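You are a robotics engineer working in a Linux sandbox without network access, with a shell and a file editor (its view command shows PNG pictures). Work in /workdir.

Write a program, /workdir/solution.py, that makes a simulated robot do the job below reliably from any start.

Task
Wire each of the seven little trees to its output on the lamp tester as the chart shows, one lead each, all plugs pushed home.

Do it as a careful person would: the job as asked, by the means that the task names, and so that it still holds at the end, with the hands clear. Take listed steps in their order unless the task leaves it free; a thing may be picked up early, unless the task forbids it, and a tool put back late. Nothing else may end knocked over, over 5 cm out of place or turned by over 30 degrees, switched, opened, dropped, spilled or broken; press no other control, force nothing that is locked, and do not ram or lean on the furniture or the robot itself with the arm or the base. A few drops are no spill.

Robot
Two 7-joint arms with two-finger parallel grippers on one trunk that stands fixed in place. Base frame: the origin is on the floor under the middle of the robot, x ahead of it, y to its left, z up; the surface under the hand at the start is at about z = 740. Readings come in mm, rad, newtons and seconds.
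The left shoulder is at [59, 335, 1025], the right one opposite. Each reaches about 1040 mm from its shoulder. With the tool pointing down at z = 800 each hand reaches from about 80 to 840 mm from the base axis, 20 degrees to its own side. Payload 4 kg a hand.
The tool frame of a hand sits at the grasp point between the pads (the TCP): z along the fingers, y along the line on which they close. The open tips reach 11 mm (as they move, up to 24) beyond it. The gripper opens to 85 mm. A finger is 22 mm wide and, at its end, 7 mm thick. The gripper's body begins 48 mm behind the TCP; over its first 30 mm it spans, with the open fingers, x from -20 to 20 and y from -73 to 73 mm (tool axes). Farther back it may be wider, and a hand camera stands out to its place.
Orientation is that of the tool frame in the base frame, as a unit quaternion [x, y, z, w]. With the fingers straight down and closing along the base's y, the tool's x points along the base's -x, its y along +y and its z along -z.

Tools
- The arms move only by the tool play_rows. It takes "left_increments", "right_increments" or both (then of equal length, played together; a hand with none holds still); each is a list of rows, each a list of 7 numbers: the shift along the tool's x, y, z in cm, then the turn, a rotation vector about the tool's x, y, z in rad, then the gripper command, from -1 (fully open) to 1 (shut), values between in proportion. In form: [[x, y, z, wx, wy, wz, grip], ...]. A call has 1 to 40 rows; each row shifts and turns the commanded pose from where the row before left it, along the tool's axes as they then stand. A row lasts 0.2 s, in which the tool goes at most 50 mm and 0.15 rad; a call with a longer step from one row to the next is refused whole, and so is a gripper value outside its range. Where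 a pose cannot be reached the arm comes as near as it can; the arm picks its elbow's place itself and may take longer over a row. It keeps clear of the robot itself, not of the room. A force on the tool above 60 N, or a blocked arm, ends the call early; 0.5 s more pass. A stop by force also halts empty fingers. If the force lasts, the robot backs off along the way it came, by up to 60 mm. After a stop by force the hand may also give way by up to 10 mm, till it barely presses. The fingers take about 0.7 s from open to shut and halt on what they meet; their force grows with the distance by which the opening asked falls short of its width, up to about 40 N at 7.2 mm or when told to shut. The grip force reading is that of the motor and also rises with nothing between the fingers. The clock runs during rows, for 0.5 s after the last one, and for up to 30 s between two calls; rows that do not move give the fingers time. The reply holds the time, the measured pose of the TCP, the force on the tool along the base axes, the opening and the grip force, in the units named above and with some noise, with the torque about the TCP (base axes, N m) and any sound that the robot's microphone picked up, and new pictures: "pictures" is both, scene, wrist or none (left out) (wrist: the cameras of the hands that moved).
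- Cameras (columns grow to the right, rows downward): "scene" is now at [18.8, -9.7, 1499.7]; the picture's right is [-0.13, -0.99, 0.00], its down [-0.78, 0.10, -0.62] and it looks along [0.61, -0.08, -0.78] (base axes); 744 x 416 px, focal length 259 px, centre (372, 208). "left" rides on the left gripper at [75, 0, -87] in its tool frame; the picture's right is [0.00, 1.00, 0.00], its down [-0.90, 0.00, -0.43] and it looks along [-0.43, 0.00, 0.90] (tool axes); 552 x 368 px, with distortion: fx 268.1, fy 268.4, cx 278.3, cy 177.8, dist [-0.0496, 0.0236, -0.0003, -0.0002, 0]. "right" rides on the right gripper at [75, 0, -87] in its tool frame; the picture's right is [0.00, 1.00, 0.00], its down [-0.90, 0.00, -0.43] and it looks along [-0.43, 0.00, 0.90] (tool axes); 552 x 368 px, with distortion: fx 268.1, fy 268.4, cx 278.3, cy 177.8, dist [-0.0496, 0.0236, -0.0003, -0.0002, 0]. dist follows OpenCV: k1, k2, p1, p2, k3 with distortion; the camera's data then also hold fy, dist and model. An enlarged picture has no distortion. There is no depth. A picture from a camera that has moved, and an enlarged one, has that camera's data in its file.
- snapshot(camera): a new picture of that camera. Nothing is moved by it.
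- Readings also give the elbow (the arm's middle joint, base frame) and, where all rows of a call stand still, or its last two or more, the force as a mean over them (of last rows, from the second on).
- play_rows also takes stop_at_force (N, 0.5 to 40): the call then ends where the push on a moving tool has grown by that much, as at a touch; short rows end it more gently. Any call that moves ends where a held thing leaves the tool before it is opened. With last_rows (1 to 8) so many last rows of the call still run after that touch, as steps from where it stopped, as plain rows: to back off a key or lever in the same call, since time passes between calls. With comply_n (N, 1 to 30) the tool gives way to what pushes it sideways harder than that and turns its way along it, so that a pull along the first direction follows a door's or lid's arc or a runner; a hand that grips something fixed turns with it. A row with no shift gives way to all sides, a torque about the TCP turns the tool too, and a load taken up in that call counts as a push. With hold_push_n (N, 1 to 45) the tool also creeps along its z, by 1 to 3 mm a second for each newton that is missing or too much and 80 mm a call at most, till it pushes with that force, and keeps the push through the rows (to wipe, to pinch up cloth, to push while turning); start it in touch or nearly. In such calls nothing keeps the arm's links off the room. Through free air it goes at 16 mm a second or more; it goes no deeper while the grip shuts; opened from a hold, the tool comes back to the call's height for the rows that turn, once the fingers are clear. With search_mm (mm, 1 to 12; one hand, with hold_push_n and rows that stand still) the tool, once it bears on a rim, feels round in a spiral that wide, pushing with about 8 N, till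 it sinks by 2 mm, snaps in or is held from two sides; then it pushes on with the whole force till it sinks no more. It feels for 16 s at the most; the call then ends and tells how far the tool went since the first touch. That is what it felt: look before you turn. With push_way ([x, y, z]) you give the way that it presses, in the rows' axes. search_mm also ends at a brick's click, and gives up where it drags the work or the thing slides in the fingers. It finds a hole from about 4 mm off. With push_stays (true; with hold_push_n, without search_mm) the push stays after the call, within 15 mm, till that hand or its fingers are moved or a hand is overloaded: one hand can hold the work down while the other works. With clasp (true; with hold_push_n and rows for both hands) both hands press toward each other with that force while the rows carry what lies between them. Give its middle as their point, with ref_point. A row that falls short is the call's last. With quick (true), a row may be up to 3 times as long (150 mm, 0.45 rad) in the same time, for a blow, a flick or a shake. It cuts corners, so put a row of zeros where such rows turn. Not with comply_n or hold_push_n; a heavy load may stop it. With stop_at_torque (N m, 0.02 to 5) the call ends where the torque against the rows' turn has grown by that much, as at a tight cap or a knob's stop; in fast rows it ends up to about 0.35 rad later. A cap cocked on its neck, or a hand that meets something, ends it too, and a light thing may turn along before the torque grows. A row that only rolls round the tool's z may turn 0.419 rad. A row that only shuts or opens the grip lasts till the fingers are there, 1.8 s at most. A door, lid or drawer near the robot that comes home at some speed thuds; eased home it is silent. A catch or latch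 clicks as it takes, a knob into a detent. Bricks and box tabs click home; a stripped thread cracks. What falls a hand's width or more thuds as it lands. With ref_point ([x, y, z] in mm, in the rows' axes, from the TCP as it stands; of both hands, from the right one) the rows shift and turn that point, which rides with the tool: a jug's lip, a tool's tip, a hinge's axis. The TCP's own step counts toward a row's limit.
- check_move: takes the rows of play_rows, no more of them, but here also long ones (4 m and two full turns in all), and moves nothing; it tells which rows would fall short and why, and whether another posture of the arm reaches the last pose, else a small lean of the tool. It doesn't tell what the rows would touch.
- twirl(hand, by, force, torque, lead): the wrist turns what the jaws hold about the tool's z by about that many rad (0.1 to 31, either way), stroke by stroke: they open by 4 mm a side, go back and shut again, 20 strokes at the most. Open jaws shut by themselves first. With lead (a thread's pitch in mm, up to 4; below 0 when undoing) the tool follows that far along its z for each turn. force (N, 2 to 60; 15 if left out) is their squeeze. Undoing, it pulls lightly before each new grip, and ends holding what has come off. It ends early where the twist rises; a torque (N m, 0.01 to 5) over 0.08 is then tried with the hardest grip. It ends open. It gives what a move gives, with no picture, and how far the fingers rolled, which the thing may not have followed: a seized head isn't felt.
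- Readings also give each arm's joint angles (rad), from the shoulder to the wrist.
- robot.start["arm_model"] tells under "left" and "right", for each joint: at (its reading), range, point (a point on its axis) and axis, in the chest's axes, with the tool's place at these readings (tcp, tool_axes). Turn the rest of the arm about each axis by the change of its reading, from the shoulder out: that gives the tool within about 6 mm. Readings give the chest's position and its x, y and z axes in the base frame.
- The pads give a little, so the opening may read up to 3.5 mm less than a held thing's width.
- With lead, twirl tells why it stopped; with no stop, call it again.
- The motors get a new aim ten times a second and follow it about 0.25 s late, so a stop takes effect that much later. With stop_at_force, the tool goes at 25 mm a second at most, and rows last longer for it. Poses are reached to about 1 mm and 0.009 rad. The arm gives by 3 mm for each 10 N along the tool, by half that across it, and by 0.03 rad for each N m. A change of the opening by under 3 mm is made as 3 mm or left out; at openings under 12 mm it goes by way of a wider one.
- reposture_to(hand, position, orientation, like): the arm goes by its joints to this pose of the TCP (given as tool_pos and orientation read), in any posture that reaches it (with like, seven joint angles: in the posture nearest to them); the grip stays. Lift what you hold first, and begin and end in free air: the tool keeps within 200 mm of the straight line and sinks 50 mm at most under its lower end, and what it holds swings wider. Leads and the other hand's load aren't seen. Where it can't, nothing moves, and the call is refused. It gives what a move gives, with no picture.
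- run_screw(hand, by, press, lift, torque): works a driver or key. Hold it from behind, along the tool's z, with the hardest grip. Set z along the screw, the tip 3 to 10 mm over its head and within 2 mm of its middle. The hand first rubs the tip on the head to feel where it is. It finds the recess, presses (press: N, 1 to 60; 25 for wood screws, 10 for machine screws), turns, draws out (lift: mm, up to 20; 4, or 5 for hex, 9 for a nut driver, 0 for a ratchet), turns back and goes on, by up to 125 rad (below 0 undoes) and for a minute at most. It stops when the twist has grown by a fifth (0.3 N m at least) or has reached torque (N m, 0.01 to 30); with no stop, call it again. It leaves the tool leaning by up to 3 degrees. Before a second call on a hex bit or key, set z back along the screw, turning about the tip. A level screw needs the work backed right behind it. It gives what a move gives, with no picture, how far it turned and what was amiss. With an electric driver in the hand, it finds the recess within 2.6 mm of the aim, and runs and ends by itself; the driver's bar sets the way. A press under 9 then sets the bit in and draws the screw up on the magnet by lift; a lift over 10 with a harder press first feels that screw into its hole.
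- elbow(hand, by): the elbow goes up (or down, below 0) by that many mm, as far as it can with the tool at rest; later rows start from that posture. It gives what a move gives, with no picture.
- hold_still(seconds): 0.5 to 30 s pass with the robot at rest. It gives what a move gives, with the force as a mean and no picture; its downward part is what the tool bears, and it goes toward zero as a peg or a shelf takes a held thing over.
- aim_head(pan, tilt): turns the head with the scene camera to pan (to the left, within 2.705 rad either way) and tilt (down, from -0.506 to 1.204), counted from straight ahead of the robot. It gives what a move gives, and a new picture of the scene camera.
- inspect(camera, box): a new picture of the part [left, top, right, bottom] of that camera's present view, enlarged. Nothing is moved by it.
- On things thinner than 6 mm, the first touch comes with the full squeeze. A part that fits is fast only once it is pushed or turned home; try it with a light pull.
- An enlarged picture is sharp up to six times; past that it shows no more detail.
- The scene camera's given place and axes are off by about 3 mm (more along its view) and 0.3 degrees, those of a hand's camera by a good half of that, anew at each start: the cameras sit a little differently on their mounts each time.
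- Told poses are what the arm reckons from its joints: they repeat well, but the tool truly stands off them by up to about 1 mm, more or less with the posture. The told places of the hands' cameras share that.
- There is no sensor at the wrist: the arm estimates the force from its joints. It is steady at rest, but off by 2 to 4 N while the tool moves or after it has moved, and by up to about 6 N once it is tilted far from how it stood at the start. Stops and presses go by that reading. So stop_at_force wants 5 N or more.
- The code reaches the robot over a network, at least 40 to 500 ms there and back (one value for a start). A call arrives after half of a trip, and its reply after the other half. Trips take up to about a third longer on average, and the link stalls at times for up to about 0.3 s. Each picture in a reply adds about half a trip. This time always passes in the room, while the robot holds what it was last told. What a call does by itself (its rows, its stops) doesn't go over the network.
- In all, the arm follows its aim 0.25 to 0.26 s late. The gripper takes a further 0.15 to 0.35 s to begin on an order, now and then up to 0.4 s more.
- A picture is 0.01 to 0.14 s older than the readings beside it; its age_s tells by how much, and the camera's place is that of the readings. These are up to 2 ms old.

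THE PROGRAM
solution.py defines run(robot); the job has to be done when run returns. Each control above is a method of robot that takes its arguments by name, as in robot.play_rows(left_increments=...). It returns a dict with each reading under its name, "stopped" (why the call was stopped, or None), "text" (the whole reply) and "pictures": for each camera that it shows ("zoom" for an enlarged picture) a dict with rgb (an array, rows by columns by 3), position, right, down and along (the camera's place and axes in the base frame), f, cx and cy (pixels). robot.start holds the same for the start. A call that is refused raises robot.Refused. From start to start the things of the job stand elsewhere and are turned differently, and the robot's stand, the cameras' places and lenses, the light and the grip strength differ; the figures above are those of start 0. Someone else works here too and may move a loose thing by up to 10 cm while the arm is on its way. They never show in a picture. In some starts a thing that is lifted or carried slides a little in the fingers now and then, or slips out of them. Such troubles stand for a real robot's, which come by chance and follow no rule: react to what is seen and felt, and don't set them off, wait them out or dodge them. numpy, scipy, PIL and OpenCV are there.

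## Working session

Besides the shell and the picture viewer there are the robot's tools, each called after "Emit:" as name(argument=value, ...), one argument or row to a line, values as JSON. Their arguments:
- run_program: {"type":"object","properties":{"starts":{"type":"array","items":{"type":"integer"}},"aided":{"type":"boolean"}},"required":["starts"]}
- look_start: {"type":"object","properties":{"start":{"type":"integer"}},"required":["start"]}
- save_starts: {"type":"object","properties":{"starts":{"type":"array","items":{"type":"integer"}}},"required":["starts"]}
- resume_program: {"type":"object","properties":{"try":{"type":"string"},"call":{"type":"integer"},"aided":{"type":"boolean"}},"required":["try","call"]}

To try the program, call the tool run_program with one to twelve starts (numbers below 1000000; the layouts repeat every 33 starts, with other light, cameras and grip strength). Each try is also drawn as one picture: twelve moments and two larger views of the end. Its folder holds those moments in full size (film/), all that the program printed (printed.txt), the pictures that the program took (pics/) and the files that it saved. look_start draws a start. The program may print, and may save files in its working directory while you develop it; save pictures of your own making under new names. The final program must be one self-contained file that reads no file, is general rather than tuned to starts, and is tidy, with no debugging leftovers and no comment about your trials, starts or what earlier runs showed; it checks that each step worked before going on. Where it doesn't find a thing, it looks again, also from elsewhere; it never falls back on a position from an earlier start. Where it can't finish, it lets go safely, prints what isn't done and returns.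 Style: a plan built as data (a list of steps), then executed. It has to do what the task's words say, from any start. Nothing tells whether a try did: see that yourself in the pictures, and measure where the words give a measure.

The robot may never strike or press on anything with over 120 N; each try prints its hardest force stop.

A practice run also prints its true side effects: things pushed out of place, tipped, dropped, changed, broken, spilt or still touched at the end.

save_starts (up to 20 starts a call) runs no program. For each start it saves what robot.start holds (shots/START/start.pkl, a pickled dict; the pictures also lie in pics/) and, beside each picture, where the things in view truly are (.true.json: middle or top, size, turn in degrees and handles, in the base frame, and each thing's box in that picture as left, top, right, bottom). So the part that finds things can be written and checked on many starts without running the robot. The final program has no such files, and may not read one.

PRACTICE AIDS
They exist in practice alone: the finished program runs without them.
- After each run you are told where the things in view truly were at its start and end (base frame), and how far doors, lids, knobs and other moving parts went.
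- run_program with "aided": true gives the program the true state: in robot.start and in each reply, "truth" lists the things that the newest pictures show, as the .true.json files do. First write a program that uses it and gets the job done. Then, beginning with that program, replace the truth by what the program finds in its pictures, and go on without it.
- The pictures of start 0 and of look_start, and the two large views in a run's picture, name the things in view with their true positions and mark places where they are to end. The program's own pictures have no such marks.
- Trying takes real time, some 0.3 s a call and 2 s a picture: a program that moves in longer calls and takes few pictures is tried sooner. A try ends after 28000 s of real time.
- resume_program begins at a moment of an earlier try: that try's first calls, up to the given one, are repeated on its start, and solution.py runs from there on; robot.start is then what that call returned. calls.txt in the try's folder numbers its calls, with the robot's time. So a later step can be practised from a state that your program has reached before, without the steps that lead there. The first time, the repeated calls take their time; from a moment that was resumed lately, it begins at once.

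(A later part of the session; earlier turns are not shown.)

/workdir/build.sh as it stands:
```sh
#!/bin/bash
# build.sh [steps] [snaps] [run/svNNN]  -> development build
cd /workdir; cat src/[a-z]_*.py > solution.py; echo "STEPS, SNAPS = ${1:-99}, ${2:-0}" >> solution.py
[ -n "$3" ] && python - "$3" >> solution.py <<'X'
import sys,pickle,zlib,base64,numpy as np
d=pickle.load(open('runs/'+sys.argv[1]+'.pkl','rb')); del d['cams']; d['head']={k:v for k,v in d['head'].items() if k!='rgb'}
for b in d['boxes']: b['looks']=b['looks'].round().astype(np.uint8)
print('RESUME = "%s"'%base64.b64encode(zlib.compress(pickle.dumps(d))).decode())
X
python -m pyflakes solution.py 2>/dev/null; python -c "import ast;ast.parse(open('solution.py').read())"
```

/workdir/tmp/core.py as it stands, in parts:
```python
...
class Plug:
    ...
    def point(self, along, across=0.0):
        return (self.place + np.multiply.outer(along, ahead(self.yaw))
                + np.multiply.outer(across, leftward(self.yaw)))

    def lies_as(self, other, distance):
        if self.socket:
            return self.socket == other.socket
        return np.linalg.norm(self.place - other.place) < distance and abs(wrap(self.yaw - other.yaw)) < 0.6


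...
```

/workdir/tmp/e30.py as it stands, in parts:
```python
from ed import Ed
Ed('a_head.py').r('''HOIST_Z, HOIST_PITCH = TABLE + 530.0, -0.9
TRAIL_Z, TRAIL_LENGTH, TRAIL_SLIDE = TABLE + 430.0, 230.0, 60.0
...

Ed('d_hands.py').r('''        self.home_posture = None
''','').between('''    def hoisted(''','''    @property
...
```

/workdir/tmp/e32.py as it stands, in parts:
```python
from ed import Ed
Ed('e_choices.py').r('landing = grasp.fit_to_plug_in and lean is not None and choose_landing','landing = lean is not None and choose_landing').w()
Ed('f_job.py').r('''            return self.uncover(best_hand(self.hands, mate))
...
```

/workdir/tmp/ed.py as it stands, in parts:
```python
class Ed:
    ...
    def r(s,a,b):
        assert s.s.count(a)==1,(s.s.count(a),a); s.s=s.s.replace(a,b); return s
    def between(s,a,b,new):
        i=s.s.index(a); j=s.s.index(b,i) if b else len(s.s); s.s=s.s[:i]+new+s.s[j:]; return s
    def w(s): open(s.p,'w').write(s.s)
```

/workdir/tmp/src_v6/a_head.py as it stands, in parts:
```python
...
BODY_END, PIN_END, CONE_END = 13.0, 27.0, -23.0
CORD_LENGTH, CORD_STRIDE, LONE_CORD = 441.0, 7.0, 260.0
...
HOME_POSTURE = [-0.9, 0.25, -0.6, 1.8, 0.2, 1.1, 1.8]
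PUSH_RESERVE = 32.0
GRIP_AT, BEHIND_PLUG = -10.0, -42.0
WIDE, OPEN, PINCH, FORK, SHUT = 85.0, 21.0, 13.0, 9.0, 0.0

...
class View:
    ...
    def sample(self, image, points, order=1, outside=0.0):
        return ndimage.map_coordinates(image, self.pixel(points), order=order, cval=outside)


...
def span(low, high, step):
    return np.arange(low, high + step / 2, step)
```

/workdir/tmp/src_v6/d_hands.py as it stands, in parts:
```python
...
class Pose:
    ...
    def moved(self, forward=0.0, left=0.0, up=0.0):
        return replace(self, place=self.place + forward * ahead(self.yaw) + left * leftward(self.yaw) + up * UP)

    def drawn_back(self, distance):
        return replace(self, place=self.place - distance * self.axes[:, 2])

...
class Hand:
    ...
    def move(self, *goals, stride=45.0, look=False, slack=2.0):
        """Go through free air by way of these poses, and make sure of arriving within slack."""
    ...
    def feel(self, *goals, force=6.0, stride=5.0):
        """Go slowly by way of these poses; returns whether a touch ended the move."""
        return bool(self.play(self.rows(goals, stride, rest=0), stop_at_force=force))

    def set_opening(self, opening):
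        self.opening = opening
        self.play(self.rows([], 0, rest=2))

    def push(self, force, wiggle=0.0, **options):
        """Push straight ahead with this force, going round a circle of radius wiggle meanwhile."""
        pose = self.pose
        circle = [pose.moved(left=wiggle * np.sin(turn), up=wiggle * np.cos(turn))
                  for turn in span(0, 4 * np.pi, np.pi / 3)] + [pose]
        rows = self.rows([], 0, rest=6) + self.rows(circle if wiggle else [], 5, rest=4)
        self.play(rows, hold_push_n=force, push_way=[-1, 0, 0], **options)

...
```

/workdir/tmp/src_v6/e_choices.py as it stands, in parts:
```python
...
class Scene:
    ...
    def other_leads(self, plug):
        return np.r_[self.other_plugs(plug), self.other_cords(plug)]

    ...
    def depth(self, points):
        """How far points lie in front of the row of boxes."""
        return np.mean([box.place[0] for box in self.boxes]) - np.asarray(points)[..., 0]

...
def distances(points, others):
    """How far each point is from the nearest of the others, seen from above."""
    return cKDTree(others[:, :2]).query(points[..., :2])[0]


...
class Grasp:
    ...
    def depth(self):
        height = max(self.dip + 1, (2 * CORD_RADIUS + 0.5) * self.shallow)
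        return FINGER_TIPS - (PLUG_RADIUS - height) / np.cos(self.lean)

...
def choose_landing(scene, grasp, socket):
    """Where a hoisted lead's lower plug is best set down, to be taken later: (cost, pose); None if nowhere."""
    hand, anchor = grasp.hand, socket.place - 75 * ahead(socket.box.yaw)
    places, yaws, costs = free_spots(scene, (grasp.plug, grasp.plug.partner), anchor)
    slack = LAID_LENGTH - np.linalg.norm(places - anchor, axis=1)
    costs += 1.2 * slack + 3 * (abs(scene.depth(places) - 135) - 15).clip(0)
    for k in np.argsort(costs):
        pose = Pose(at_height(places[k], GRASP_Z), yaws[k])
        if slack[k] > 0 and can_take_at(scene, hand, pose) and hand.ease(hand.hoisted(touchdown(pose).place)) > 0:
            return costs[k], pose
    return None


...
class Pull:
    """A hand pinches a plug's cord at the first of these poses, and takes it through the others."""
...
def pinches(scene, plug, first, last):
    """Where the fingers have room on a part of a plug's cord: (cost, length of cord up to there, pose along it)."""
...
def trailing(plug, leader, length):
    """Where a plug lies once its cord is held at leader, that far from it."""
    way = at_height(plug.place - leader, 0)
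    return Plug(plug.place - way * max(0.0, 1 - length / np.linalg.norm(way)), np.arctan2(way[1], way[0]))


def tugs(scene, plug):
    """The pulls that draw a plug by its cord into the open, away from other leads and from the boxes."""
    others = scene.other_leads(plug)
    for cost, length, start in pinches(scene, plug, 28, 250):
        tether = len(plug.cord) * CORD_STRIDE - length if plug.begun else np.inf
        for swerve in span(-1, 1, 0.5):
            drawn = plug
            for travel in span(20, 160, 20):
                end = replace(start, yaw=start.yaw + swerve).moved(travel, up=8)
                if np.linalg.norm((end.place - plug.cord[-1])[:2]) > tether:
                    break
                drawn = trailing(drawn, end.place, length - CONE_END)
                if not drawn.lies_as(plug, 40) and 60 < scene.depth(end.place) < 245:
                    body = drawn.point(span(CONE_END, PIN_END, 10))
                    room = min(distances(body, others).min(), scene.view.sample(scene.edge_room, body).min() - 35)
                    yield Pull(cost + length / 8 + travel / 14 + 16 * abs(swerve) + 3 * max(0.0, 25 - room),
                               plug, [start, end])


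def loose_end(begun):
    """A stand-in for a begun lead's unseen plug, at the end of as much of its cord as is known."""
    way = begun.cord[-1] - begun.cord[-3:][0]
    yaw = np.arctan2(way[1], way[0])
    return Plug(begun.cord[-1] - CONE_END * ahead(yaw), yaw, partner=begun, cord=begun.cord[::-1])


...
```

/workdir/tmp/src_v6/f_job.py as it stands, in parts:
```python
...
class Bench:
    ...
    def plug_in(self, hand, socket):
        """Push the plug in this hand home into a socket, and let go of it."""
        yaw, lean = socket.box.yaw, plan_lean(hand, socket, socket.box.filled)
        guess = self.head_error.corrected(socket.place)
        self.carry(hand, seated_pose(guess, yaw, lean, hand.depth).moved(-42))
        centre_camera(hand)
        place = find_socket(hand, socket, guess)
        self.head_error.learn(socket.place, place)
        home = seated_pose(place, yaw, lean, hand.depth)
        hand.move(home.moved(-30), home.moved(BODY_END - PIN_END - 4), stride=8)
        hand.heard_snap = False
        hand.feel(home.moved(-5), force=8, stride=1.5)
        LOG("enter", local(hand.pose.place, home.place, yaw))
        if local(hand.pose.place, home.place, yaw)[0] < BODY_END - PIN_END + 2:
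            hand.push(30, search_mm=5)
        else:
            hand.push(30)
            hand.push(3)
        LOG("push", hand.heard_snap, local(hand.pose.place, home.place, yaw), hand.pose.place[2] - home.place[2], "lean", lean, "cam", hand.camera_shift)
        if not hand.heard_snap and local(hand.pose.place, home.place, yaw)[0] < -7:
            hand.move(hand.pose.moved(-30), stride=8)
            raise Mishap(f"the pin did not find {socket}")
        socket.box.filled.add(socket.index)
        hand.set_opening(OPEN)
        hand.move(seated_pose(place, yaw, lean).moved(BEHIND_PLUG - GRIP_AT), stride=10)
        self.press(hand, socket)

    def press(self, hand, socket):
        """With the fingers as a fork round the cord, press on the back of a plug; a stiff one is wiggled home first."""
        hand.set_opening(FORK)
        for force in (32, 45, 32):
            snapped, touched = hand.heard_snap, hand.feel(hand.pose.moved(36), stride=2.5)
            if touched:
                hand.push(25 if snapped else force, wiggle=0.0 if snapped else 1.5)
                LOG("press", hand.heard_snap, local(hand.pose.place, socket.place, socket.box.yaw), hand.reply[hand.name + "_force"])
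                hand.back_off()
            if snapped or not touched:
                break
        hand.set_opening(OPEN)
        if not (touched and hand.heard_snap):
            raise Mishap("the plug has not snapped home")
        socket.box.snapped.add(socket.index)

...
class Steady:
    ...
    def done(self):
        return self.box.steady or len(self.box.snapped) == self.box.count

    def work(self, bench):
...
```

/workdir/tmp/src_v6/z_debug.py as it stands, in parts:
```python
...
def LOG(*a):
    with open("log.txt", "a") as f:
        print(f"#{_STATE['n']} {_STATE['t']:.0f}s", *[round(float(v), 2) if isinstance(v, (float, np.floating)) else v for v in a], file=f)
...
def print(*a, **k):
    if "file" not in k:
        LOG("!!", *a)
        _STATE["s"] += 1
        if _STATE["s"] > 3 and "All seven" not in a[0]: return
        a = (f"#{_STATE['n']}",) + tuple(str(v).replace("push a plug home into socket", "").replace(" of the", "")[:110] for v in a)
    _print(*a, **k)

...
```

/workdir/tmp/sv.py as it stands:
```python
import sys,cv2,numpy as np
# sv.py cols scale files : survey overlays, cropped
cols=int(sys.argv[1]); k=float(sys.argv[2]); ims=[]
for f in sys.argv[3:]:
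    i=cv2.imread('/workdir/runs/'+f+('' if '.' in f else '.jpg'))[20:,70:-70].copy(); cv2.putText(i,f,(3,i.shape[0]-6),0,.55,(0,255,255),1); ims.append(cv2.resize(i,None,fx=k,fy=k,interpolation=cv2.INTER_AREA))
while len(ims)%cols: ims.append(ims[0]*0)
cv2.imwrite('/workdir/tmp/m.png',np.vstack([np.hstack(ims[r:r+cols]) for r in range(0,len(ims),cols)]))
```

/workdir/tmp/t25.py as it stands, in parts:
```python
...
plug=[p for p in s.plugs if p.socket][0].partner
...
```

```bash
cd /workdir; cat tmp/ed.py; cat tmp/t21.py; cat tmp/t25.py; cat tmp/off.py; cat tmp/land2.py; cat tmp/sum.py; ls runs | tail -15; ls runs/036* | head -50
```

```text
class Ed:
    def __init__(s,name): s.p='/workdir/src/'+name; s.s=open(s.p).read()
    def r(s,a,b):
        assert s.s.count(a)==1,(s.s.count(a),a); s.s=s.s.replace(a,b); return s
    def between(s,a,b,new):
        i=s.s.index(a); j=s.s.index(b,i) if b else len(s.s); s.s=s.s[:i]+new+s.s[j:]; return s
    def w(s): open(s.p,'w').write(s.s)
from off import *
ims=[]
for f in sys.argv[1:]:
    b=bench_of(f+'.pkl'); s=b.survey()
    im=cv2.imread('/workdir/runs/'+f+'.jpg')[:,:,::-1].copy()
    def pull(pulls):
        t=time.time(); p=best_pull(s,b.hands,pulls); print(f,p.hand.name,round(p.cost),[(q.place.round().tolist(),round(float(q.yaw),1)) for q in p.way],'%.1fs'%(time.time()-t))
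        px=[tuple(int(v) for v in s.view.pixel(q.place[:2])[::-1]) for q in p.way]
        for a,c in zip(px,px[1:]): cv2.arrowedLine(im,a,c,(255,255,255),2)
    core.choose_grasp=core.plan_grasp=core.choose_lead=lambda *a:None
    b.pull=pull; core.LOG=lambda *a:None
    plan=make_plan(b); step=next(st for st in plan if not st.done and isinstance(st,Fill))
    try: step.work(b)
    except Mishap as m: print(f,m)
    ims.append(cv2.resize(im[20:,70:-70],None,fx=.7,fy=.7,interpolation=cv2.INTER_AREA))
save(np.vstack([np.hstack(ims[i:i+2]) for i in range(0,len(ims),2)]))
from off import *
core.LOG=lambda *a:None
b=bench_of('036_start167/sv072.pkl'); s=b.survey()
plug=[p for p in s.plugs if p.socket][0].partner
print(len(plug.cord),plug.cord[-1])
P=list(pinches(s,plug,28,441)); print([(round(c),l,p.place[:2].round().tolist(),round(float(p.yaw),1),round(np.linalg.norm((p.place-plug.cord[-1])[:2]))) for c,l,p in P])
print(len(list(tugs(s,plug))))
import sys,pickle,glob,json,time,os
def load_src():
    src=''.join(open(f).read() for f in sorted(glob.glob('/workdir/src/[a-y]_*.py')))
    open('/workdir/tmp/core.py','w').write(src)
load_src()
sys.path.insert(0,'/workdir/tmp')
from core import *
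import core
def pic(path):
    c=json.load(open(path[:-4]+'.json')); c['rgb']=cv2.imread(path)[:,:,::-1].copy(); return c
def save(im,name='m'): cv2.imwrite(f'/workdir/tmp/{name}.png',np.clip(im,0,255).astype(np.uint8)[:,:,::-1] if im.ndim==3 else np.clip(im,0,255).astype(np.uint8))
np.set_printoptions(precision=2,suppress=True,linewidth=170)
core.LOG=print; core.SNAP=lambda *a:None
class _R:
    start=pickle.load(open('/workdir/shots/0/start.pkl','rb'))
def bench_of(path):
    d=pickle.load(open(path if path[0]=='/' else '/workdir/runs/'+path,'rb')); b=Bench(_R); b.middle=d['middle']; b.head=d['head']
    b.boxes=new_boxes()
    for bx,v in zip(b.boxes,d['boxes']): vars(bx).update(v)
    b.connections=sorted((tuple(Socket(b.boxes[i],k) for i,k in sorted(w)) for w in d["wired"]),key=b.turn_of)
    for h,(bias,cs) in zip(b.hands,d['hands']): h.park=lambda:None; h.camera_shift=cs
    b.cams=d['cams']; b.table_pictures=lambda:d['cams']
    return b
import sys,re,glob,numpy as np,cv2
nums=lambda s:[float(v) for v in re.findall(r'-?\d+\.?\d*(?:e-?\d+)?',s)]
rows=[]
for d in sorted(sum((glob.glob('/workdir/runs/'+a+'*') for a in sys.argv[1:]),[])):
    land=None
    M={int(l.split()[0]):l for l in open(d+'/moves.txt')}
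    for l in open(d+'/log.txt'):
        m=re.match(r'#(\d+) (\d+)s (\S+) ?(.*)',l)
        if not m: continue
        n,t,k,r=m.groups()
        if k=='survey': v=nums(r); face=v[1]; ty=v[2]
        if k in('!!','pull'): land=None
        if k=='first':
            land=nums(r.split(' to ')[1]); g=nums(r.split('[')[1].split(' to ')[0]); o=int(r.split()[1]); side=1 if 'left' in r else -1; n0=int(n)
        elif k=='second' and land:
            v=nums(r.split('[')[1])
            T=[(float(M[i].split()[1]),nums(M[i].split('[')[1])) for i in range(n0,int(n)) if i in M and nums(M[i].split('[')[1])[2]>1100]
            oy=ty+38*(4-o); top,over,trail=T[0],T[-2],T[-1]
            rows.append((int(d.split('start')[1]),o,side,face,face-g[0],side*(g[1]-oy),face-land[0],side*(land[1]-oy),face-v[0],side*(v[1]-oy),side*v[3],side*(over[1][1]-top[1][1]),over[1][0]-top[1][0],over[0]-top[0],side*(over[1][1]-oy),face-over[1][0],'None' in r))
            land=None
A=np.array(rows,float); np.save('land.npy',A)
names='start o side face fd fy pd py gd gy yaw ty tx dur hy hd none'.split(); C={n:A[:,i] for i,n in enumerate(names)}
im=np.full((620,1260,3),255,np.uint8)
def plot(k,x,y):
    X,Y=C[x] if isinstance(x,str) else x[1],C[y] if isinstance(y,str) else y[1]; ox,oy=420*(k%3)+40,310*(k//3)+10
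    px=lambda a,b:(int(ox+360*(a-X.min())/np.ptp(X)),int(oy+260-260*(b-Y.min())/np.ptp(Y)))
    for a,b,s,nn in zip(X,Y,C['side'],C['none']): cv2.circle(im,px(a,b),4 if nn else 2,(0,160,0) if nn else (0,0,255) if s>0 else (255,0,0),-1)
    nm=lambda v:v if isinstance(v,str) else v[0]
    cv2.putText(im,'x=%s %.0f..%.0f y=%s %.0f..%.0f'%(nm(x),X.min(),X.max(),nm(y),Y.min(),Y.max()),(ox,oy+285),0,.45,(0,0,0),1)
    cv2.rectangle(im,(ox,oy),(ox+360,oy+260),(180,180,180))
dr=('drift',C['pd']-C['gd'])
plot(0,'py','gy'); plot(1,'gy',dr); plot(2,'ty','gy'); plot(3,'pd','gd'); plot(4,'dur','gy'); plot(5,'hy','gy')
cv2.imwrite('m.png',im); print(len(A),'taut',(C['gy']>385).mean(),'nograsp',C['none'].sum())
print(A[C['none']>0][:,[0,1,6,7,8,9,10]].round(1).tolist())
import sys,re,glob,numpy as np
# sum.py run-prefix : one-line digests
for d in sorted(sum((glob.glob('/workdir/runs/'+a+'*') for a in sys.argv[1:]),[])):
    L=open(d+'/log.txt').read().splitlines(); out=[]; land=None
    nums=lambda s:[float(v) for v in re.findall(r'-?\d+\.?\d*(?:e-?\d+)?',s)]
    for l in L:
        m=re.match(r'#(\d+) (\d+)s (\S+) ?(.*)',l)
        if not m: out.append('\n   TB '+l[:100]); continue
        n,t,k,r=m.groups()
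        if k=='first': land=nums(r.split(' to ')[1]); g=nums(r.split('[')[1].split(' to ')[0]); out.append('| #%s o%s%s'%(n,r.split()[1],'' if g[-1]<1 else '(c%d)'%g[-1]))
        elif k=='second':
            v=nums(r.split('[')[1])
            if land: out.append('L(%d,%d,%.1f)'%(v[0]-land[0],v[1]-land[1],v[3]-land[3])); land=None
            if v[4]<25: out.append('sure%d'%v[4])
            if 'None' in r: out.append('NOGRASP')
            elif v[-1]>0: out.append('c%d'%v[-1])
        elif k=='push':
            v=nums(r.split('[')[1]); ok='True' in r
            if not ok or abs(v[1])>1.5 or v[0]>9 or v[0]<0: out.append('%s%s(%.0f,%.0f)'%('P2' if r.startswith('2') else 'P','' if ok else 'F',v[0],v[1]))
        elif k=='enter':
            if nums(r)[0]<-12: out.append('E%.0f'%nums(r)[0])
        elif k=='hover':
            v=nums(r)
            if np.hypot(*v[:2])>4.5: out.append('hov(%.0f,%.0f)'%tuple(v[:2]))
        elif k=='touch':
            if abs(nums(r)[0])>1: out.append('touch%.0f'%nums(r)[0])
        elif k=='steady': out.append('S%s%s%.0f'%(r[0],'' if 'True' in r else 'F',nums(r.split('[')[1])[0]))
        elif k=='!!': out.append('!!#%s %s'%(n,r.split(': ')[-1][:60]) if 'Not done' not in r else 'X')
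        elif k=='press':
            if 'True' not in r: out.append('prF#%s'%n)
        elif k in('reposture','press2','pull','shift','pinch'): out.append('%s#%s'%(k,n))
    print(d.split('/')[-1],L[-1].split()[1],' '.join(out),'\n')
034_start150
034_start151
035_start132
036_start165
036_start167
036_start170
036_start171
036_start172
036_start178
036_start179
036_start180
036_start182
036_start183
036_start184
036_start206
runs/036_start165:
calls.txt
film
film.png
log.txt
moves.txt
pics
printed.txt
solution.py
sv008.jpg
sv008.pkl
sv016.jpg
sv016.pkl
sv023.jpg
sv023.pkl
sv030.jpg
sv030.pkl
sv037.jpg
sv037.pkl
sv074.jpg
sv074.pkl
sv092.jpg
sv092.pkl
sv115.jpg
sv115.pkl
sv151.jpg
sv151.pkl
sv169.jpg
sv169.pkl
sv193.jpg
sv193.pkl
sv226.jpg
sv226.pkl
sv249.jpg
sv249.pkl
sv277.jpg
sv277.pkl
sv302.jpg
sv302.pkl
sv328.jpg
sv328.pkl
sv355.jpg
sv355.pkl
sv388.jpg
sv388.pkl
sv411.jpg
sv411.pkl
sv438.jpg
sv438.pkl
sv461.jpg
```

```bash
cd /workdir; grep -h "press\|push" runs/036_start184/log.txt | head -50; echo; grep -h "press\|push" runs/035_start132/log.txt | head; cat tmp/fn.sh; diff tmp/src_v5/f_job.py src/f_job.py | head -120
```

```text
#58 148s push True [1.77 0.32] -0.7 lean 0.0 cam -0.75
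#63 159s press True [-37.37   1.68] [-24.8, -1.3, 6.6]
#81 198s push True [1.71 1.18] -1.71 lean 0.35 cam -1.12
#86 209s press True [-38.43  -5.71] [-25.0, -7.8, 5.7]
#107 278s push False [-2.18 -0.77] -1.2 lean -0.5 cam -0.25
#112 291s press False [-41.6    7.47] [-30.8, 3.6, 9.6]
#117 300s press False [-40.51   8.87] [-5.1, -0.8, 3.9]
#120 307s press False [-40.2    6.37] [-28.2, 8.5, 8.9]
#123 311s !! push a plug home into socket 4 of the tester: the plug has not snapped home
#132 334s press True [-37.59   1.98] [-32.3, -3.6, 8.0]
#136 341s press True [-37.69   1.88] [-25.4, -3.0, 5.6]
#166 402s push False [4.94 0.  ] -2.2 lean -0.0 cam -0.12
#171 416s press True [-38.2   -1.71] [-32.9, 0.0, 11.1]
#175 424s press True [-38.4   -1.11] [-25.2, 1.7, 9.7]
#196 491s push False [ 1.93 -0.22] -0.44 lean -0.25 cam -0.38
#201 504s press True [-37.01   4.08] [-31.6, 4.2, 10.7]
#205 511s press True [-37.51   3.68] [-24.9, 6.2, 10.1]
#223 549s push False [ 0.54 -0.12] -1.2 lean -0.0 cam 0.25
#228 562s press False [-41.69  -0.91] [-31.8, 0.6, 10.8]
#232 572s press False [-38.99  -0.21] [-5.6, -3.5, 4.3]
#235 581s press False [-38.39  -0.51] [-30.0, -0.3, 12.0]
#238 585s !! push a plug home into socket 1 of the long trough: the plug has not snapped home
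#247 608s press True [-37.29  -1.31] [-32.0, 1.8, 8.2]
#251 615s press True [-37.69  -1.91] [-24.9, 1.5, 5.1]
#272 683s push False [-1.25 -0.85] -0.5 lean -0.15 cam 0.0
#277 696s press False [-42.51   2.57] [-32.2, 5.6, 11.2]
#281 706s press True [-35.61   4.39] [-2.5, -0.5, 3.7]
#284 712s press True [-35.11   2.79] [-23.4, 4.3, 9.6]
#302 749s push False [ 1.89 -0.01] -1.2 lean -0.0 cam -0.25
#307 763s press False [-40.45  -2.31] [-31.7, 0.6, 9.9]
#311 773s press True [-34.95  -1.29] [-5.5, -1.5, 2.3]
#314 779s press True [-34.15  -2.08] [-24.1, -0.5, 8.9]
#335 848s push True [2.21 0.4 ] -1.5 lean 0.0 cam -0.75
#340 859s press True [-37.69   1.48] [-24.8, -3.3, 7.5]
#358 895s push True [1.28 0.58] -0.9 lean 0.0 cam -1.0
#363 906s press True [-37.24   3.21] [-26.2, 1.9, 9.0]
#384 974s push True [3.8  0.56] -1.87 lean 0.0 cam -0.88
#389 984s press True [-37.38   1.28] [-25.5, -1.9, 7.7]
#407 1021s push False [-3.    0.22] -2.0 lean 0.0 cam -1.12
#412 1034s press False [-41.29   2.42] [-30.8, 6.9, 8.2]
#416 1042s press True [-35.59   2.1 ] [-4.5, 3.0, 2.7]
#419 1048s press True [-35.19   2.6 ] [-23.6, 4.7, 9.4]
#440 1115s push True [2.68 0.46] -1.5 lean 0.0 cam -0.75
#446 1127s press True [-37.17   1.58] [-25.6, 0.5, 8.8]
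#464 1163s push True [0.38 0.47] -1.0 lean 0.0 cam -1.12
#469 1173s press True [-37.62   3.01] [-24.6, 2.1, 7.1]

#7 922s press False [-39.53   5.2 ] [-31.5, 1.5, 9.0]
#11 929s press False [-37.13   4.2 ] [-3.0, 1.0, 3.0]
#14 937s press False [-37.13   4.2 ] [-31.1, -1.0, 13.5]
#16 940s !! push a plug home into socket 2 of the short trough: the plug has not snapped home
#25 962s press False [-38.65   4.31] [-31.3, 0.0, 7.9]
#29 969s press False [-36.55   4.12] [-3.9, 0.2, 4.7]
#32 978s press False [-36.45   4.22] [-30.4, -2.4, 11.6]
#34 980s !! push a plug home into socket 2 of the short trough: the plug has not snapped home
#43 1002s press False [-38.56   5.01] [-31.7, 0.5, 10.6]
#47 1010s press True [-33.25   3.74] [-3.7, 1.2, 2.4]
mv_ () 
{ 
    awk -v a=$2 -v b=$3 '$1>=a && $1<=b' runs/$1/moves.txt | sed -E 's/ \[(-?[0-9.]+, ){6}-?[0-9.]+\]//; s/stopped in row ([0-9]+) \((left|right) hand\): the force on the tool changed by as much as was asked/T\1/; s/, /,/g' | cut -c1-${4:-200}
}
177c177,183
<         hand.push(30, search_mm=5)
---
>         hand.feel(home.moved(-5), force=8, stride=1.5)
>         LOG("enter", local(hand.pose.place, home.place, yaw))
>         if local(hand.pose.place, home.place, yaw)[0] < BODY_END - PIN_END + 2:
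>             hand.push(30, search_mm=5)
>         else:
>             hand.push(30)
>             hand.push(3)
188,189c194
<         """With the fingers as a fork round the cord, press on the back of a plug till it is home."""
<         start = hand.pose
---
>         """With the fingers as a fork round the cord, press on the back of a plug; a stiff one is wiggled home first."""
191,198c196,203
<         touched = hand.feel(start.moved(36), stride=2.5)
<         if touched:
<             hand.push(25 if hand.heard_snap else 45)
<             LOG("press", hand.heard_snap, local(hand.pose.place, start.place, start.yaw), hand.reply[hand.name + "_force"])
<             if not hand.heard_snap:
<                 hand.feel(hand.pose.moved(6), force=10, stride=1)
<                 LOG("press2", hand.heard_snap, local(hand.pose.place, start.place, start.yaw), hand.reply[hand.name + "_force"])
<             hand.play(hand.rows([hand.pose.moved(-12)], 6, rest=0))
---
>         for force in (32, 45, 32):
>             snapped, touched = hand.heard_snap, hand.feel(hand.pose.moved(36), stride=2.5)
>             if touched:
>                 hand.push(25 if snapped else force, wiggle=0.0 if snapped else 1.5)
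>                 LOG("press", hand.heard_snap, local(hand.pose.place, socket.place, socket.box.yaw), hand.reply[hand.name + "_force"])
>                 hand.back_off()
>             if snapped or not touched:
>                 break
```

```bash
cd /workdir; python tmp/sv.py 2 0.7 036_start184/$(ls runs/036_start184 | grep 'sv.*jpg' | tail -1 | cut -c1-5) 036_start167/$(ls runs/036_start167 | grep 'sv.*jpg' | tail -1 | cut -c1-5) 036_start167/sv072 036_start165/$(ls runs/036_start165 | grep 'sv.*jpg' | tail -1 | cut -c1-5)
```

```text
(no output)
```

View /workdir/tmp/m.png

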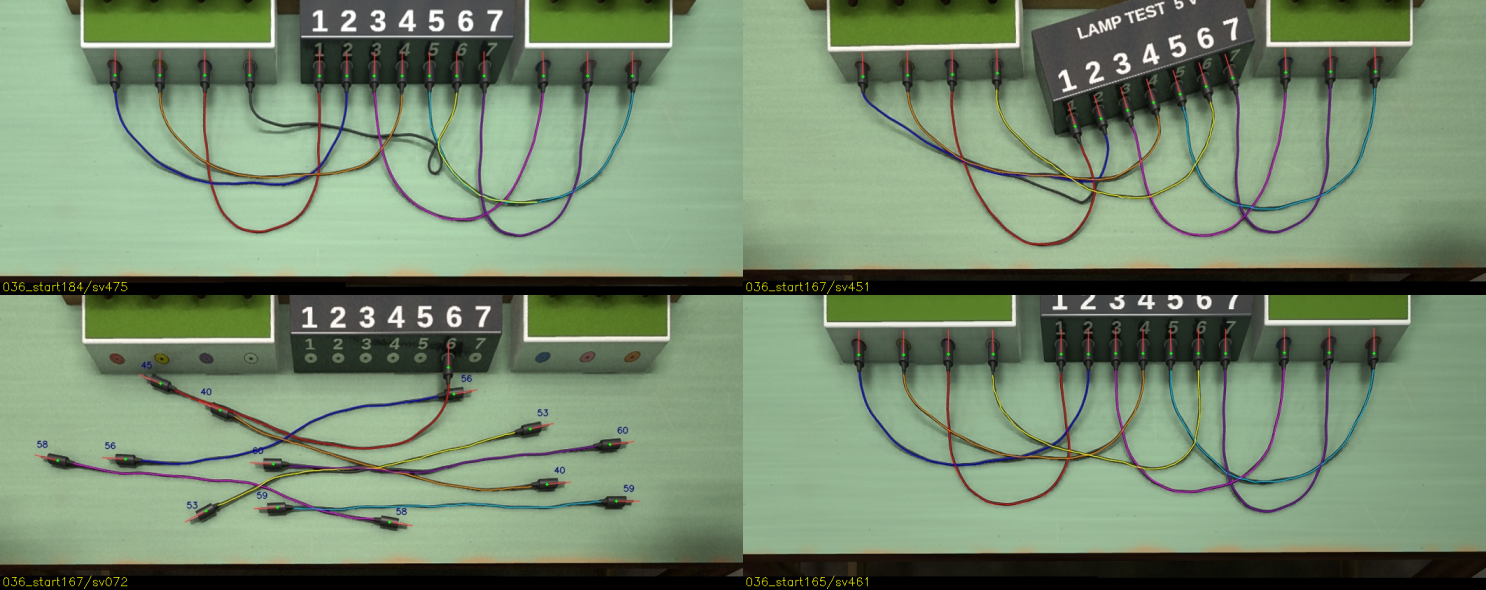

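```bash
cd /workdir/tmp; python land2.py 030 031 032 033 034 036; python - <<'X'
import numpy as np
A=np.load('land.npy'); names='start o side face fd fy pd py gd gy yaw ty tx dur hy hd none'.split(); C={n:A[:,i] for i,n in enumerate(names)}
for lo,hi in((0,280),(280,305),(305,322),(322,336),(336,360)):
    m=(C['py']>=lo)&(C['py']<hi)
    print(lo,hi,m.sum(),'none',C['none'][m].sum(),'taut',(C['gy'][m]>385).sum(),'depth<50',(C['gd'][m]<50).sum(),'depth>230',(C['gd'][m]>230).sum(),'|yaw-1.57|>.8',(abs(C['yaw'][m]-1.57)>.8).sum(),'sd',np.std(C['gd'][m]-C['pd'][m]).round(),np.std(C['gy'][m]-C['py'][m]).round(),np.mean(C['gy'][m]-C['py'][m]).round())
for lo,hi in((0,100),(100,115),(115,125),(125,145),(145,165),(165,260)):
    m=(C['pd']>=lo)&(C['pd']<hi)
    print('pd',lo,hi,m.sum(),'none',C['none'][m].sum(),'depth<50',(C['gd'][m]<50).sum(),'depth>230',(C['gd'][m]>230).sum(), np.percentile(C['gd'][m],[0,5,50,95,100]).round() if m.any() else '')
X
```

```text
320 taut 0.278125 nograsp 13.0
[[1026.0, 3.0, 120.4, 401.1, -2.8, 419.0, 1.3], [33014.0, 4.0, 130.3, 392.2, 99.8, 343.5, 1.1], [660019.0, 3.0, 129.9, 391.5, 0.0, 401.7, 1.3], [1026.0, 3.0, 120.4, 326.1, 11.0, 392.4, 1.3], [68.0, 6.0, 130.2, 336.1, 127.3, 307.6, 1.3], [138.0, 6.0, 150.2, 326.2, 179.8, 328.1, 1.6], [139.0, 6.0, 130.2, 305.0, 133.1, 340.8, 1.5], [142.0, 6.0, 139.9, 346.4, 112.9, 376.6, 1.3], [150.0, 4.0, 129.8, 345.3, 151.9, 353.8, 1.5], [167.0, 6.0, 120.4, 350.5, 18.2, 405.7, 1.2], [172.0, 6.0, 130.1, 310.5, 150.6, 294.3, 1.6], [178.0, 3.0, 90.1, 340.3, 20.3, 408.8, 1.3], [183.0, 6.0, 149.9, 343.4, 172.4, 342.8, 1.6]]
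0 280 5 none 0.0 taut 1 depth<50 0 depth>230 0 |yaw-1.57|>.8 0 sd 11.0 54.0 23.0
280 305 7 none 0.0 taut 1 depth<50 0 depth>230 0 |yaw-1.57|>.8 0 sd 11.0 50.0 7.0
305 322 15 none 2.0 taut 3 depth<50 0 depth>230 0 |yaw-1.57|>.8 0 sd 25.0 51.0 8.0
322 336 29 none 2.0 taut 6 depth<50 1 depth>230 0 |yaw-1.57|>.8 0 sd 24.0 44.0 -3.0
336 360 192 none 6.0 taut 45 depth<50 3 depth>230 0 |yaw-1.57|>.8 0 sd 22.0 39.0 3.0
pd 0 100 5 none 1.0 depth<50 2 depth>230 0 [20. 25. 63. 85. 85.]
pd 100 115 4 none 0.0 depth<50 0 depth>230 0 [103. 103. 110. 119. 119.]
pd 115 125 46 none 3.0 depth<50 3 depth>230 0 [ -3.  35. 119. 135. 142.]
pd 125 145 81 none 7.0 depth<50 2 depth>230 0 [  0.  68. 127. 149. 156.]
pd 145 165 177 none 2.0 depth<50 0 depth>230 0 [ 59.  88. 144. 171. 196.]
pd 165 260 7 none 0.0 depth<50 0 depth>230 0 [151. 158. 178. 190. 192.]
```

```bash
cd /workdir/tmp; python - <<'X'
from ed import Ed
Ed('f_job.py').between('''        hand.feel(home.moved(-5), force=8, stride=1.5)
''','''        LOG("push"''','''        hand.push(30, search_mm=5)
''').r('''        hand.set_opening(FORK)
        for force in (32, 45, 32):
            snapped, touched = hand.heard_snap, hand.feel(hand.pose.moved(36), stride=2.5)
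''','''        hand.set_opening(FORK)
        start = hand.pose
        for force in (32, 45, 32):
            snapped, touched = hand.heard_snap, hand.feel(start.moved(36), stride=2.5)
''').r('''            if snapped or not touched:
                break
''','''            if snapped or not touched:
                break
            hand.move(start, stride=10, slack=5)
''').r('''        return self.box.steady or len(self.box.snapped) == self.box.count
''','''        return self.box.steady
''').w()
Ed('d_hands.py').r('''        """Push straight ahead with this force, going round a circle of radius wiggle meanwhile."""
        pose = self.pose
''','''        """Push straight ahead with this force. A wiggle goes round a circle of that radius, and takes up the arm's sag."""
        pose = self.pose.drawn_back(SAG * force)
''').w()
Ed('a_head.py').r('''PUSH_RESERVE = 32.0
''','''PUSH_RESERVE = 32.0
SAG = 0.08  # how far the tool sinks for each newton of a level push
''').w()
Ed('e_choices.py').r('''abs(scene.depth(places) - 135) - 15''','''abs(scene.depth(places) - 155) - 15''').between('def tugs(scene, plug):','def loose_end','''def tugs(scene, plug):
    """The pulls that draw a plug by its cord into the open, away from other leads and from the boxes."""
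    others = scene.other_leads(plug)
    fixed = np.concatenate([other.cord for other in scene.plugs if other.socket and other is not plug.partner] + [[np.zeros(3)]])
    for cost, length, start in pinches(scene, plug, 28, 340 if plug.begun else 250):
        tether = len(plug.cord) * CORD_STRIDE - length if plug.begun else np.inf
        for swerve in span(-1, 1, 0.5):
            drawn = plug
            for travel in span(20, 160, 20):
                end = replace(start, yaw=start.yaw + swerve).moved(travel, up=8)
                drawn = trailing(drawn, end.place, length - CONE_END)
                if (np.linalg.norm((end.place - plug.cord[-1])[:2]) < tether and not drawn.lies_as(plug, 40)
                        and 60 < scene.depth(end.place) < 245):
                    body = drawn.point(span(CONE_END, PIN_END, 10))
                    room = min(distances(body, others).min(), scene.view.sample(scene.edge_room, body).min() - 35)
                    snags = (distances(np.linspace(start.place, end.place, int(travel / 10) + 1), fixed) < 12).sum()
                    yield Pull(cost + length / 8 + travel / 14 + 16 * abs(swerve) + 3 * max(0.0, 25 - room) + 25 * snags,
                               plug, [start, end])


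''').w()
X
python t25.py; grep -l "pull" ../runs/03[0-6]*/log.txt | while read f; do d=$(basename $(dirname $f)); grep " pull " $f | awk -v d=$d '{printf "%s/sv%03d ", d, substr($1,2)}'; done; echo
```

```text
66 [ 583.32 -161.57  742.  ]
[(0, 28.0, [563.0, 206.0], -1.9, 368), (20, 35.0, [561.0, 200.0], -1.9, 362), (23, 259.0, [492.0, -14.0], -1.7, 173), (20, 266.0, [491.0, -21.0], -1.7, 168), (16, 273.0, [490.0, -28.0], -1.6, 163), (11, 280.0, [490.0, -35.0], -1.6, 157), (7, 287.0, [490.0, -42.0], -1.6, 151), (1, 294.0, [490.0, -49.0], -1.5, 146), (0, 301.0, [491.0, -56.0], -1.5, 140), (0, 308.0, [492.0, -63.0], -1.4, 134), (0, 315.0, [493.0, -70.0], -1.4, 129), (0, 322.0, [494.0, -77.0], -1.4, 123), (0, 329.0, [496.0, -84.0], -1.3, 117), (0, 336.0, [498.0, -91.0], -1.3, 111), (0, 343.0, [499.0, -98.0], -1.2, 106), (0, 350.0, [502.0, -104.0], -1.1, 100), (0, 357.0, [506.0, -110.0], -1.0, 93), (0, 364.0, [510.0, -116.0], -0.9, 87), (0, 371.0, [514.0, -121.0], -0.9, 80), (0, 378.0, [518.0, -127.0], -0.9, 74), (0, 385.0, [522.0, -133.0], -0.9, 67), (0, 392.0, [527.0, -138.0], -0.8, 61), (0, 399.0, [532.0, -143.0], -0.7, 55), (5, 406.0, [537.0, -148.0], -0.7, 48)]
189
030_start1026/sv248 030_start1026/sv261 030_start1026/sv273 030_start33014/sv061 030_start33014/sv071 030_start33014/sv088 030_start33014/sv098 030_start33014/sv108 030_start33014/sv113 030_start660019/sv256 030_start660019/sv269 030_start660019/sv282 030_start660019/sv295 030_start660019/sv301 030_start660019/sv314 030_start660019/sv326 030_start660019/sv339 030_start660019/sv402 030_start660019/sv407 030_start660019/sv413 030_start660019/sv429 030_start660019/sv434 030_start660019/sv439 030_start660019/sv446 030_start660019/sv451 030_start660019/sv457 030_start660019/sv464 030_start9912/sv477 030_start9912/sv563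 030_start9912/sv574 032_start1026/sv027 033_start78/sv129 036_start167/sv078 036_start167/sv417 036_start184/sv142 
```

```bash
cd /workdir/tmp; python t21.py 036_start167/sv072 036_start167/sv417 033_start78/sv129 036_start184/sv142 030_start1026/sv248 030_start660019/sv256 2>&1 | cut -c1-200
```

```text
036_start167/sv072 right 100 [([490.0, -49.0, 765.0], -1.5), ([421.0, -193.0, 773.0], -2.0)] 0.2s
036_start167/sv417 left 71 [([545.0, 150.0, 765.0], 1.2), ([503.0, 38.0, 773.0], 1.2)] 0.3s
033_start78/sv129 right 106 [([454.0, 1.0, 765.0], -0.6), ([489.0, -71.0, 773.0], -1.1)] 0.1s
036_start184/sv142 right 10 [([571.0, 16.0, 765.0], -1.6), ([571.0, -24.0, 773.0], -1.6)] 0.2s
030_start1026/sv248 right 68 [([606.0, -263.0, 765.0], 5.0), ([454.0, -214.0, 773.0], 6.0)] 0.7s
030_start660019/sv256 right 101 [([622.0, -251.0, 765.0], 5.1), ([500.0, -147.0, 773.0], 5.6)] 0.4s
```

View /workdir/tmp/m.png

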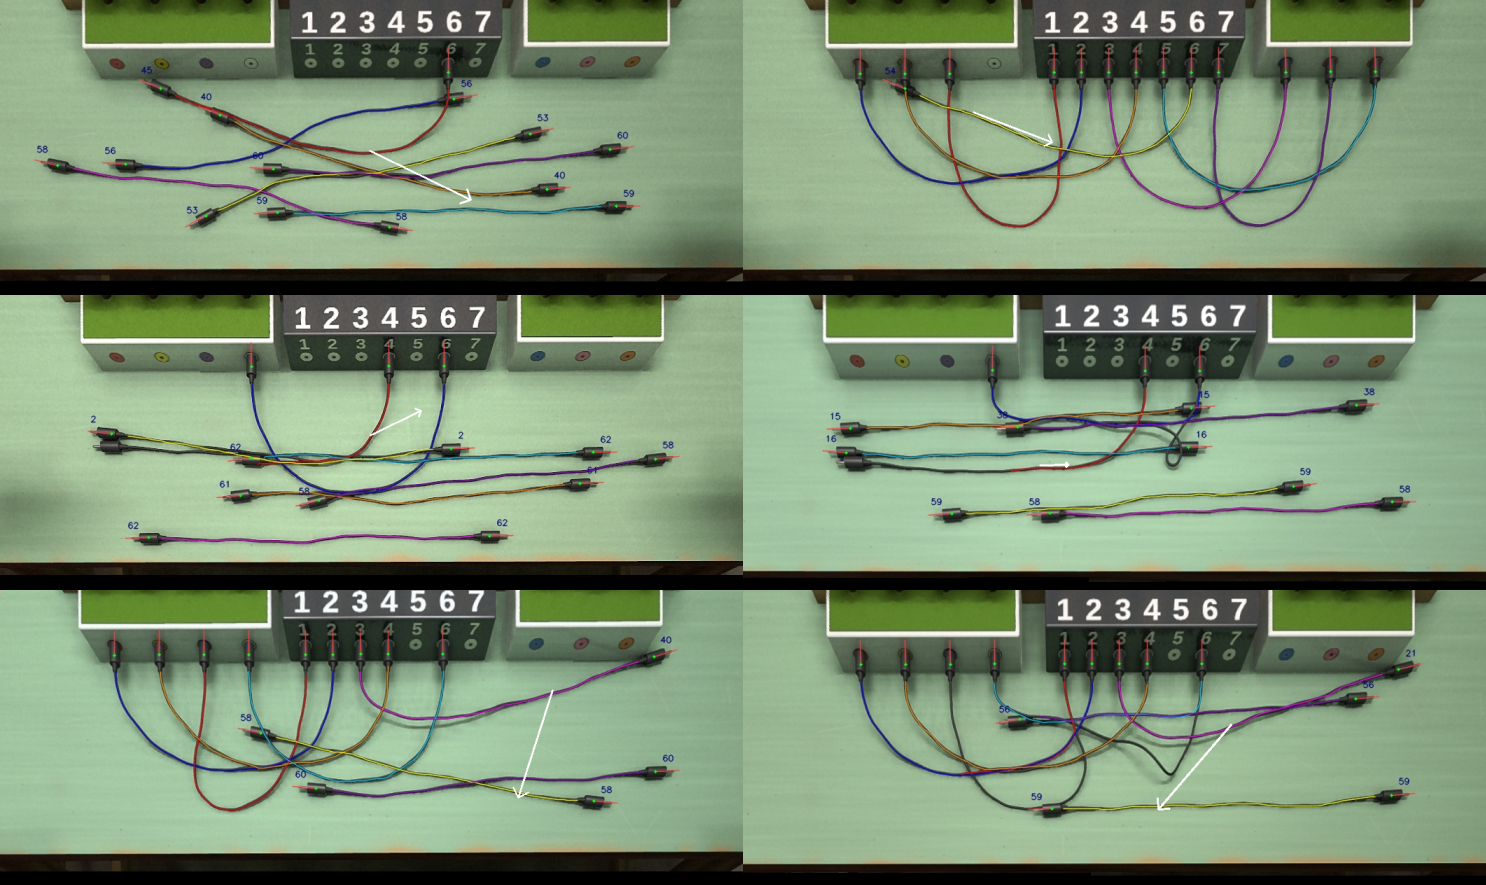

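```bash
cd /workdir/tmp; python - <<'X'
from ed import Ed
Ed('e_choices.py').r('''        tether = len(plug.cord) * CORD_STRIDE - length if plug.begun else np.inf
''','''        tether = 0.85 * (len(plug.cord) * CORD_STRIDE - length) if plug.begun else np.inf
''').r('''    fixed = np.concatenate([other.cord for other in scene.plugs if other.socket and other is not plug.partner] + [[np.zeros(3)]])
''','''    fixed = np.concatenate([np.zeros((0, 3))] + [
        other.cord for other in scene.plugs if other.socket and other is not plug.partner])
''').w()
X
python t21.py 036_start167/sv072 036_start167/sv417 033_start78/sv129 036_start184/sv142 030_start1026/sv248 030_start660019/sv256 2>&1 | cut -c1-200; cd ..; ./build.sh; python tmp/mock.py 0 | tail -3;  ./build.sh 99 0 034_start132/sv357
```

```text
036_start167/sv072 left 105 [([492.0, -14.0, 765.0], 1.4), ([466.0, -172.0, 773.0], 1.4)] 0.2s
036_start167/sv417 left 71 [([545.0, 150.0, 765.0], 1.2), ([503.0, 38.0, 773.0], 1.2)] 0.5s
033_start78/sv129 right 106 [([454.0, 1.0, 765.0], -0.6), ([489.0, -71.0, 773.0], -1.1)] 0.0s
036_start184/sv142 right 10 [([571.0, 16.0, 765.0], -1.6), ([571.0, -24.0, 773.0], -1.6)] 0.1s
030_start1026/sv248 right 68 [([606.0, -263.0, 765.0], 5.0), ([496.0, -147.0, 773.0], 5.5)] 0.3s
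030_start660019/sv256 right 114 [([622.0, -251.0, 765.0], 5.1), ([565.0, -102.0, 773.0], 5.1)] 0.2s
Not done: push a plug home into socket 7 of the tester
Not done: push a plug home into socket 2 of the short trough
sim s 3595.6000000000004
```

Emit:
resume_program(
  try="034_start132",
  call=357,
)

```text
start 132: the program ran to its end; ended at 1470 s after 256 calls; force stops 0; side effects: none; picture: runs/037_start132/film.png
truly, at the start (base frame, mm): test lead middle [465.0, 17.0, 743.0]; lead plug middle [457.0, 260.0, 747.0], turned -179.0 degrees; lead plug middle [475.0, -227.0, 747.0], turned 3.0 degrees; test lead middle [510.0, -167.0, 742.0]; lead plug middle [493.0, 77.0, 747.0], turned -176.0 degrees; lead plug middle [528.0, -410.0, 747.0], turned 5.0 degrees; test lead middle [525.0, -10.0, 743.0]; lead plug middle [512.0, 233.0, 747.0], turned 3.0 degrees; lead plug middle [535.0, -254.0, 747.0], turned -177.0 degrees; test lead middle [584.0, -106.0, 743.0]; lead plug middle [574.0, 138.0, 747.0], turned 2.0 degrees; lead plug middle [588.0, -350.0, 747.0], turned -179.0 degrees; test lead middle [566.0, 6.0, 742.0]; lead plug middle [561.0, 249.0, 747.0], turned -178.0 degrees; lead plug middle [552.0, -238.0, 747.0], turned -9.0 degrees; test lead middle [625.0, -162.0, 743.0]
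truly, at the end (base frame, mm): test lead middle [561.0, -268.0, 752.0]; lead plug middle [687.0, -340.0, 770.0], turned 91.0 degrees; lead plug middle [687.0, -189.0, 770.0], turned 91.0 degrees; test lead middle [579.0, -258.0, 752.0]; lead plug middle [687.0, -402.0, 770.0], turned 86.0 degrees; lead plug middle [687.0, -113.0, 770.0], turned -92.0 degrees; test lead middle [585.0, -29.0, 750.0]; lead plug middle [687.0, -151.0, 770.0], turned -89.0 degrees; lead plug middle [687.0, 124.0, 770.0], turned -91.0 degrees; test lead middle [571.0, -155.0, 751.0]; lead plug middle [687.0, -278.0, 770.0], turned 88.0 degrees; lead plug middle [687.0, -37.0, 770.0], turned 93.0 degrees; test lead middle [590.0, 79.0, 751.0]; lead plug middle [687.0, -75.0, 770.0], turned -89.0 degrees; lead plug middle [687.0, 248.0, 770.0], turned -91.0 degrees; test lead middle [563.0, 112.0, 751.0]
#10  2 short trough: the right hand was stopped: stopped in row 4 (right hand): the held thing left the tool; the 
#46  2 short trough: the right hand was stopped: stopped in row 3 (right hand): the held thing left the tool; the 
#68  2 short trough: the plug has not snapped home
```

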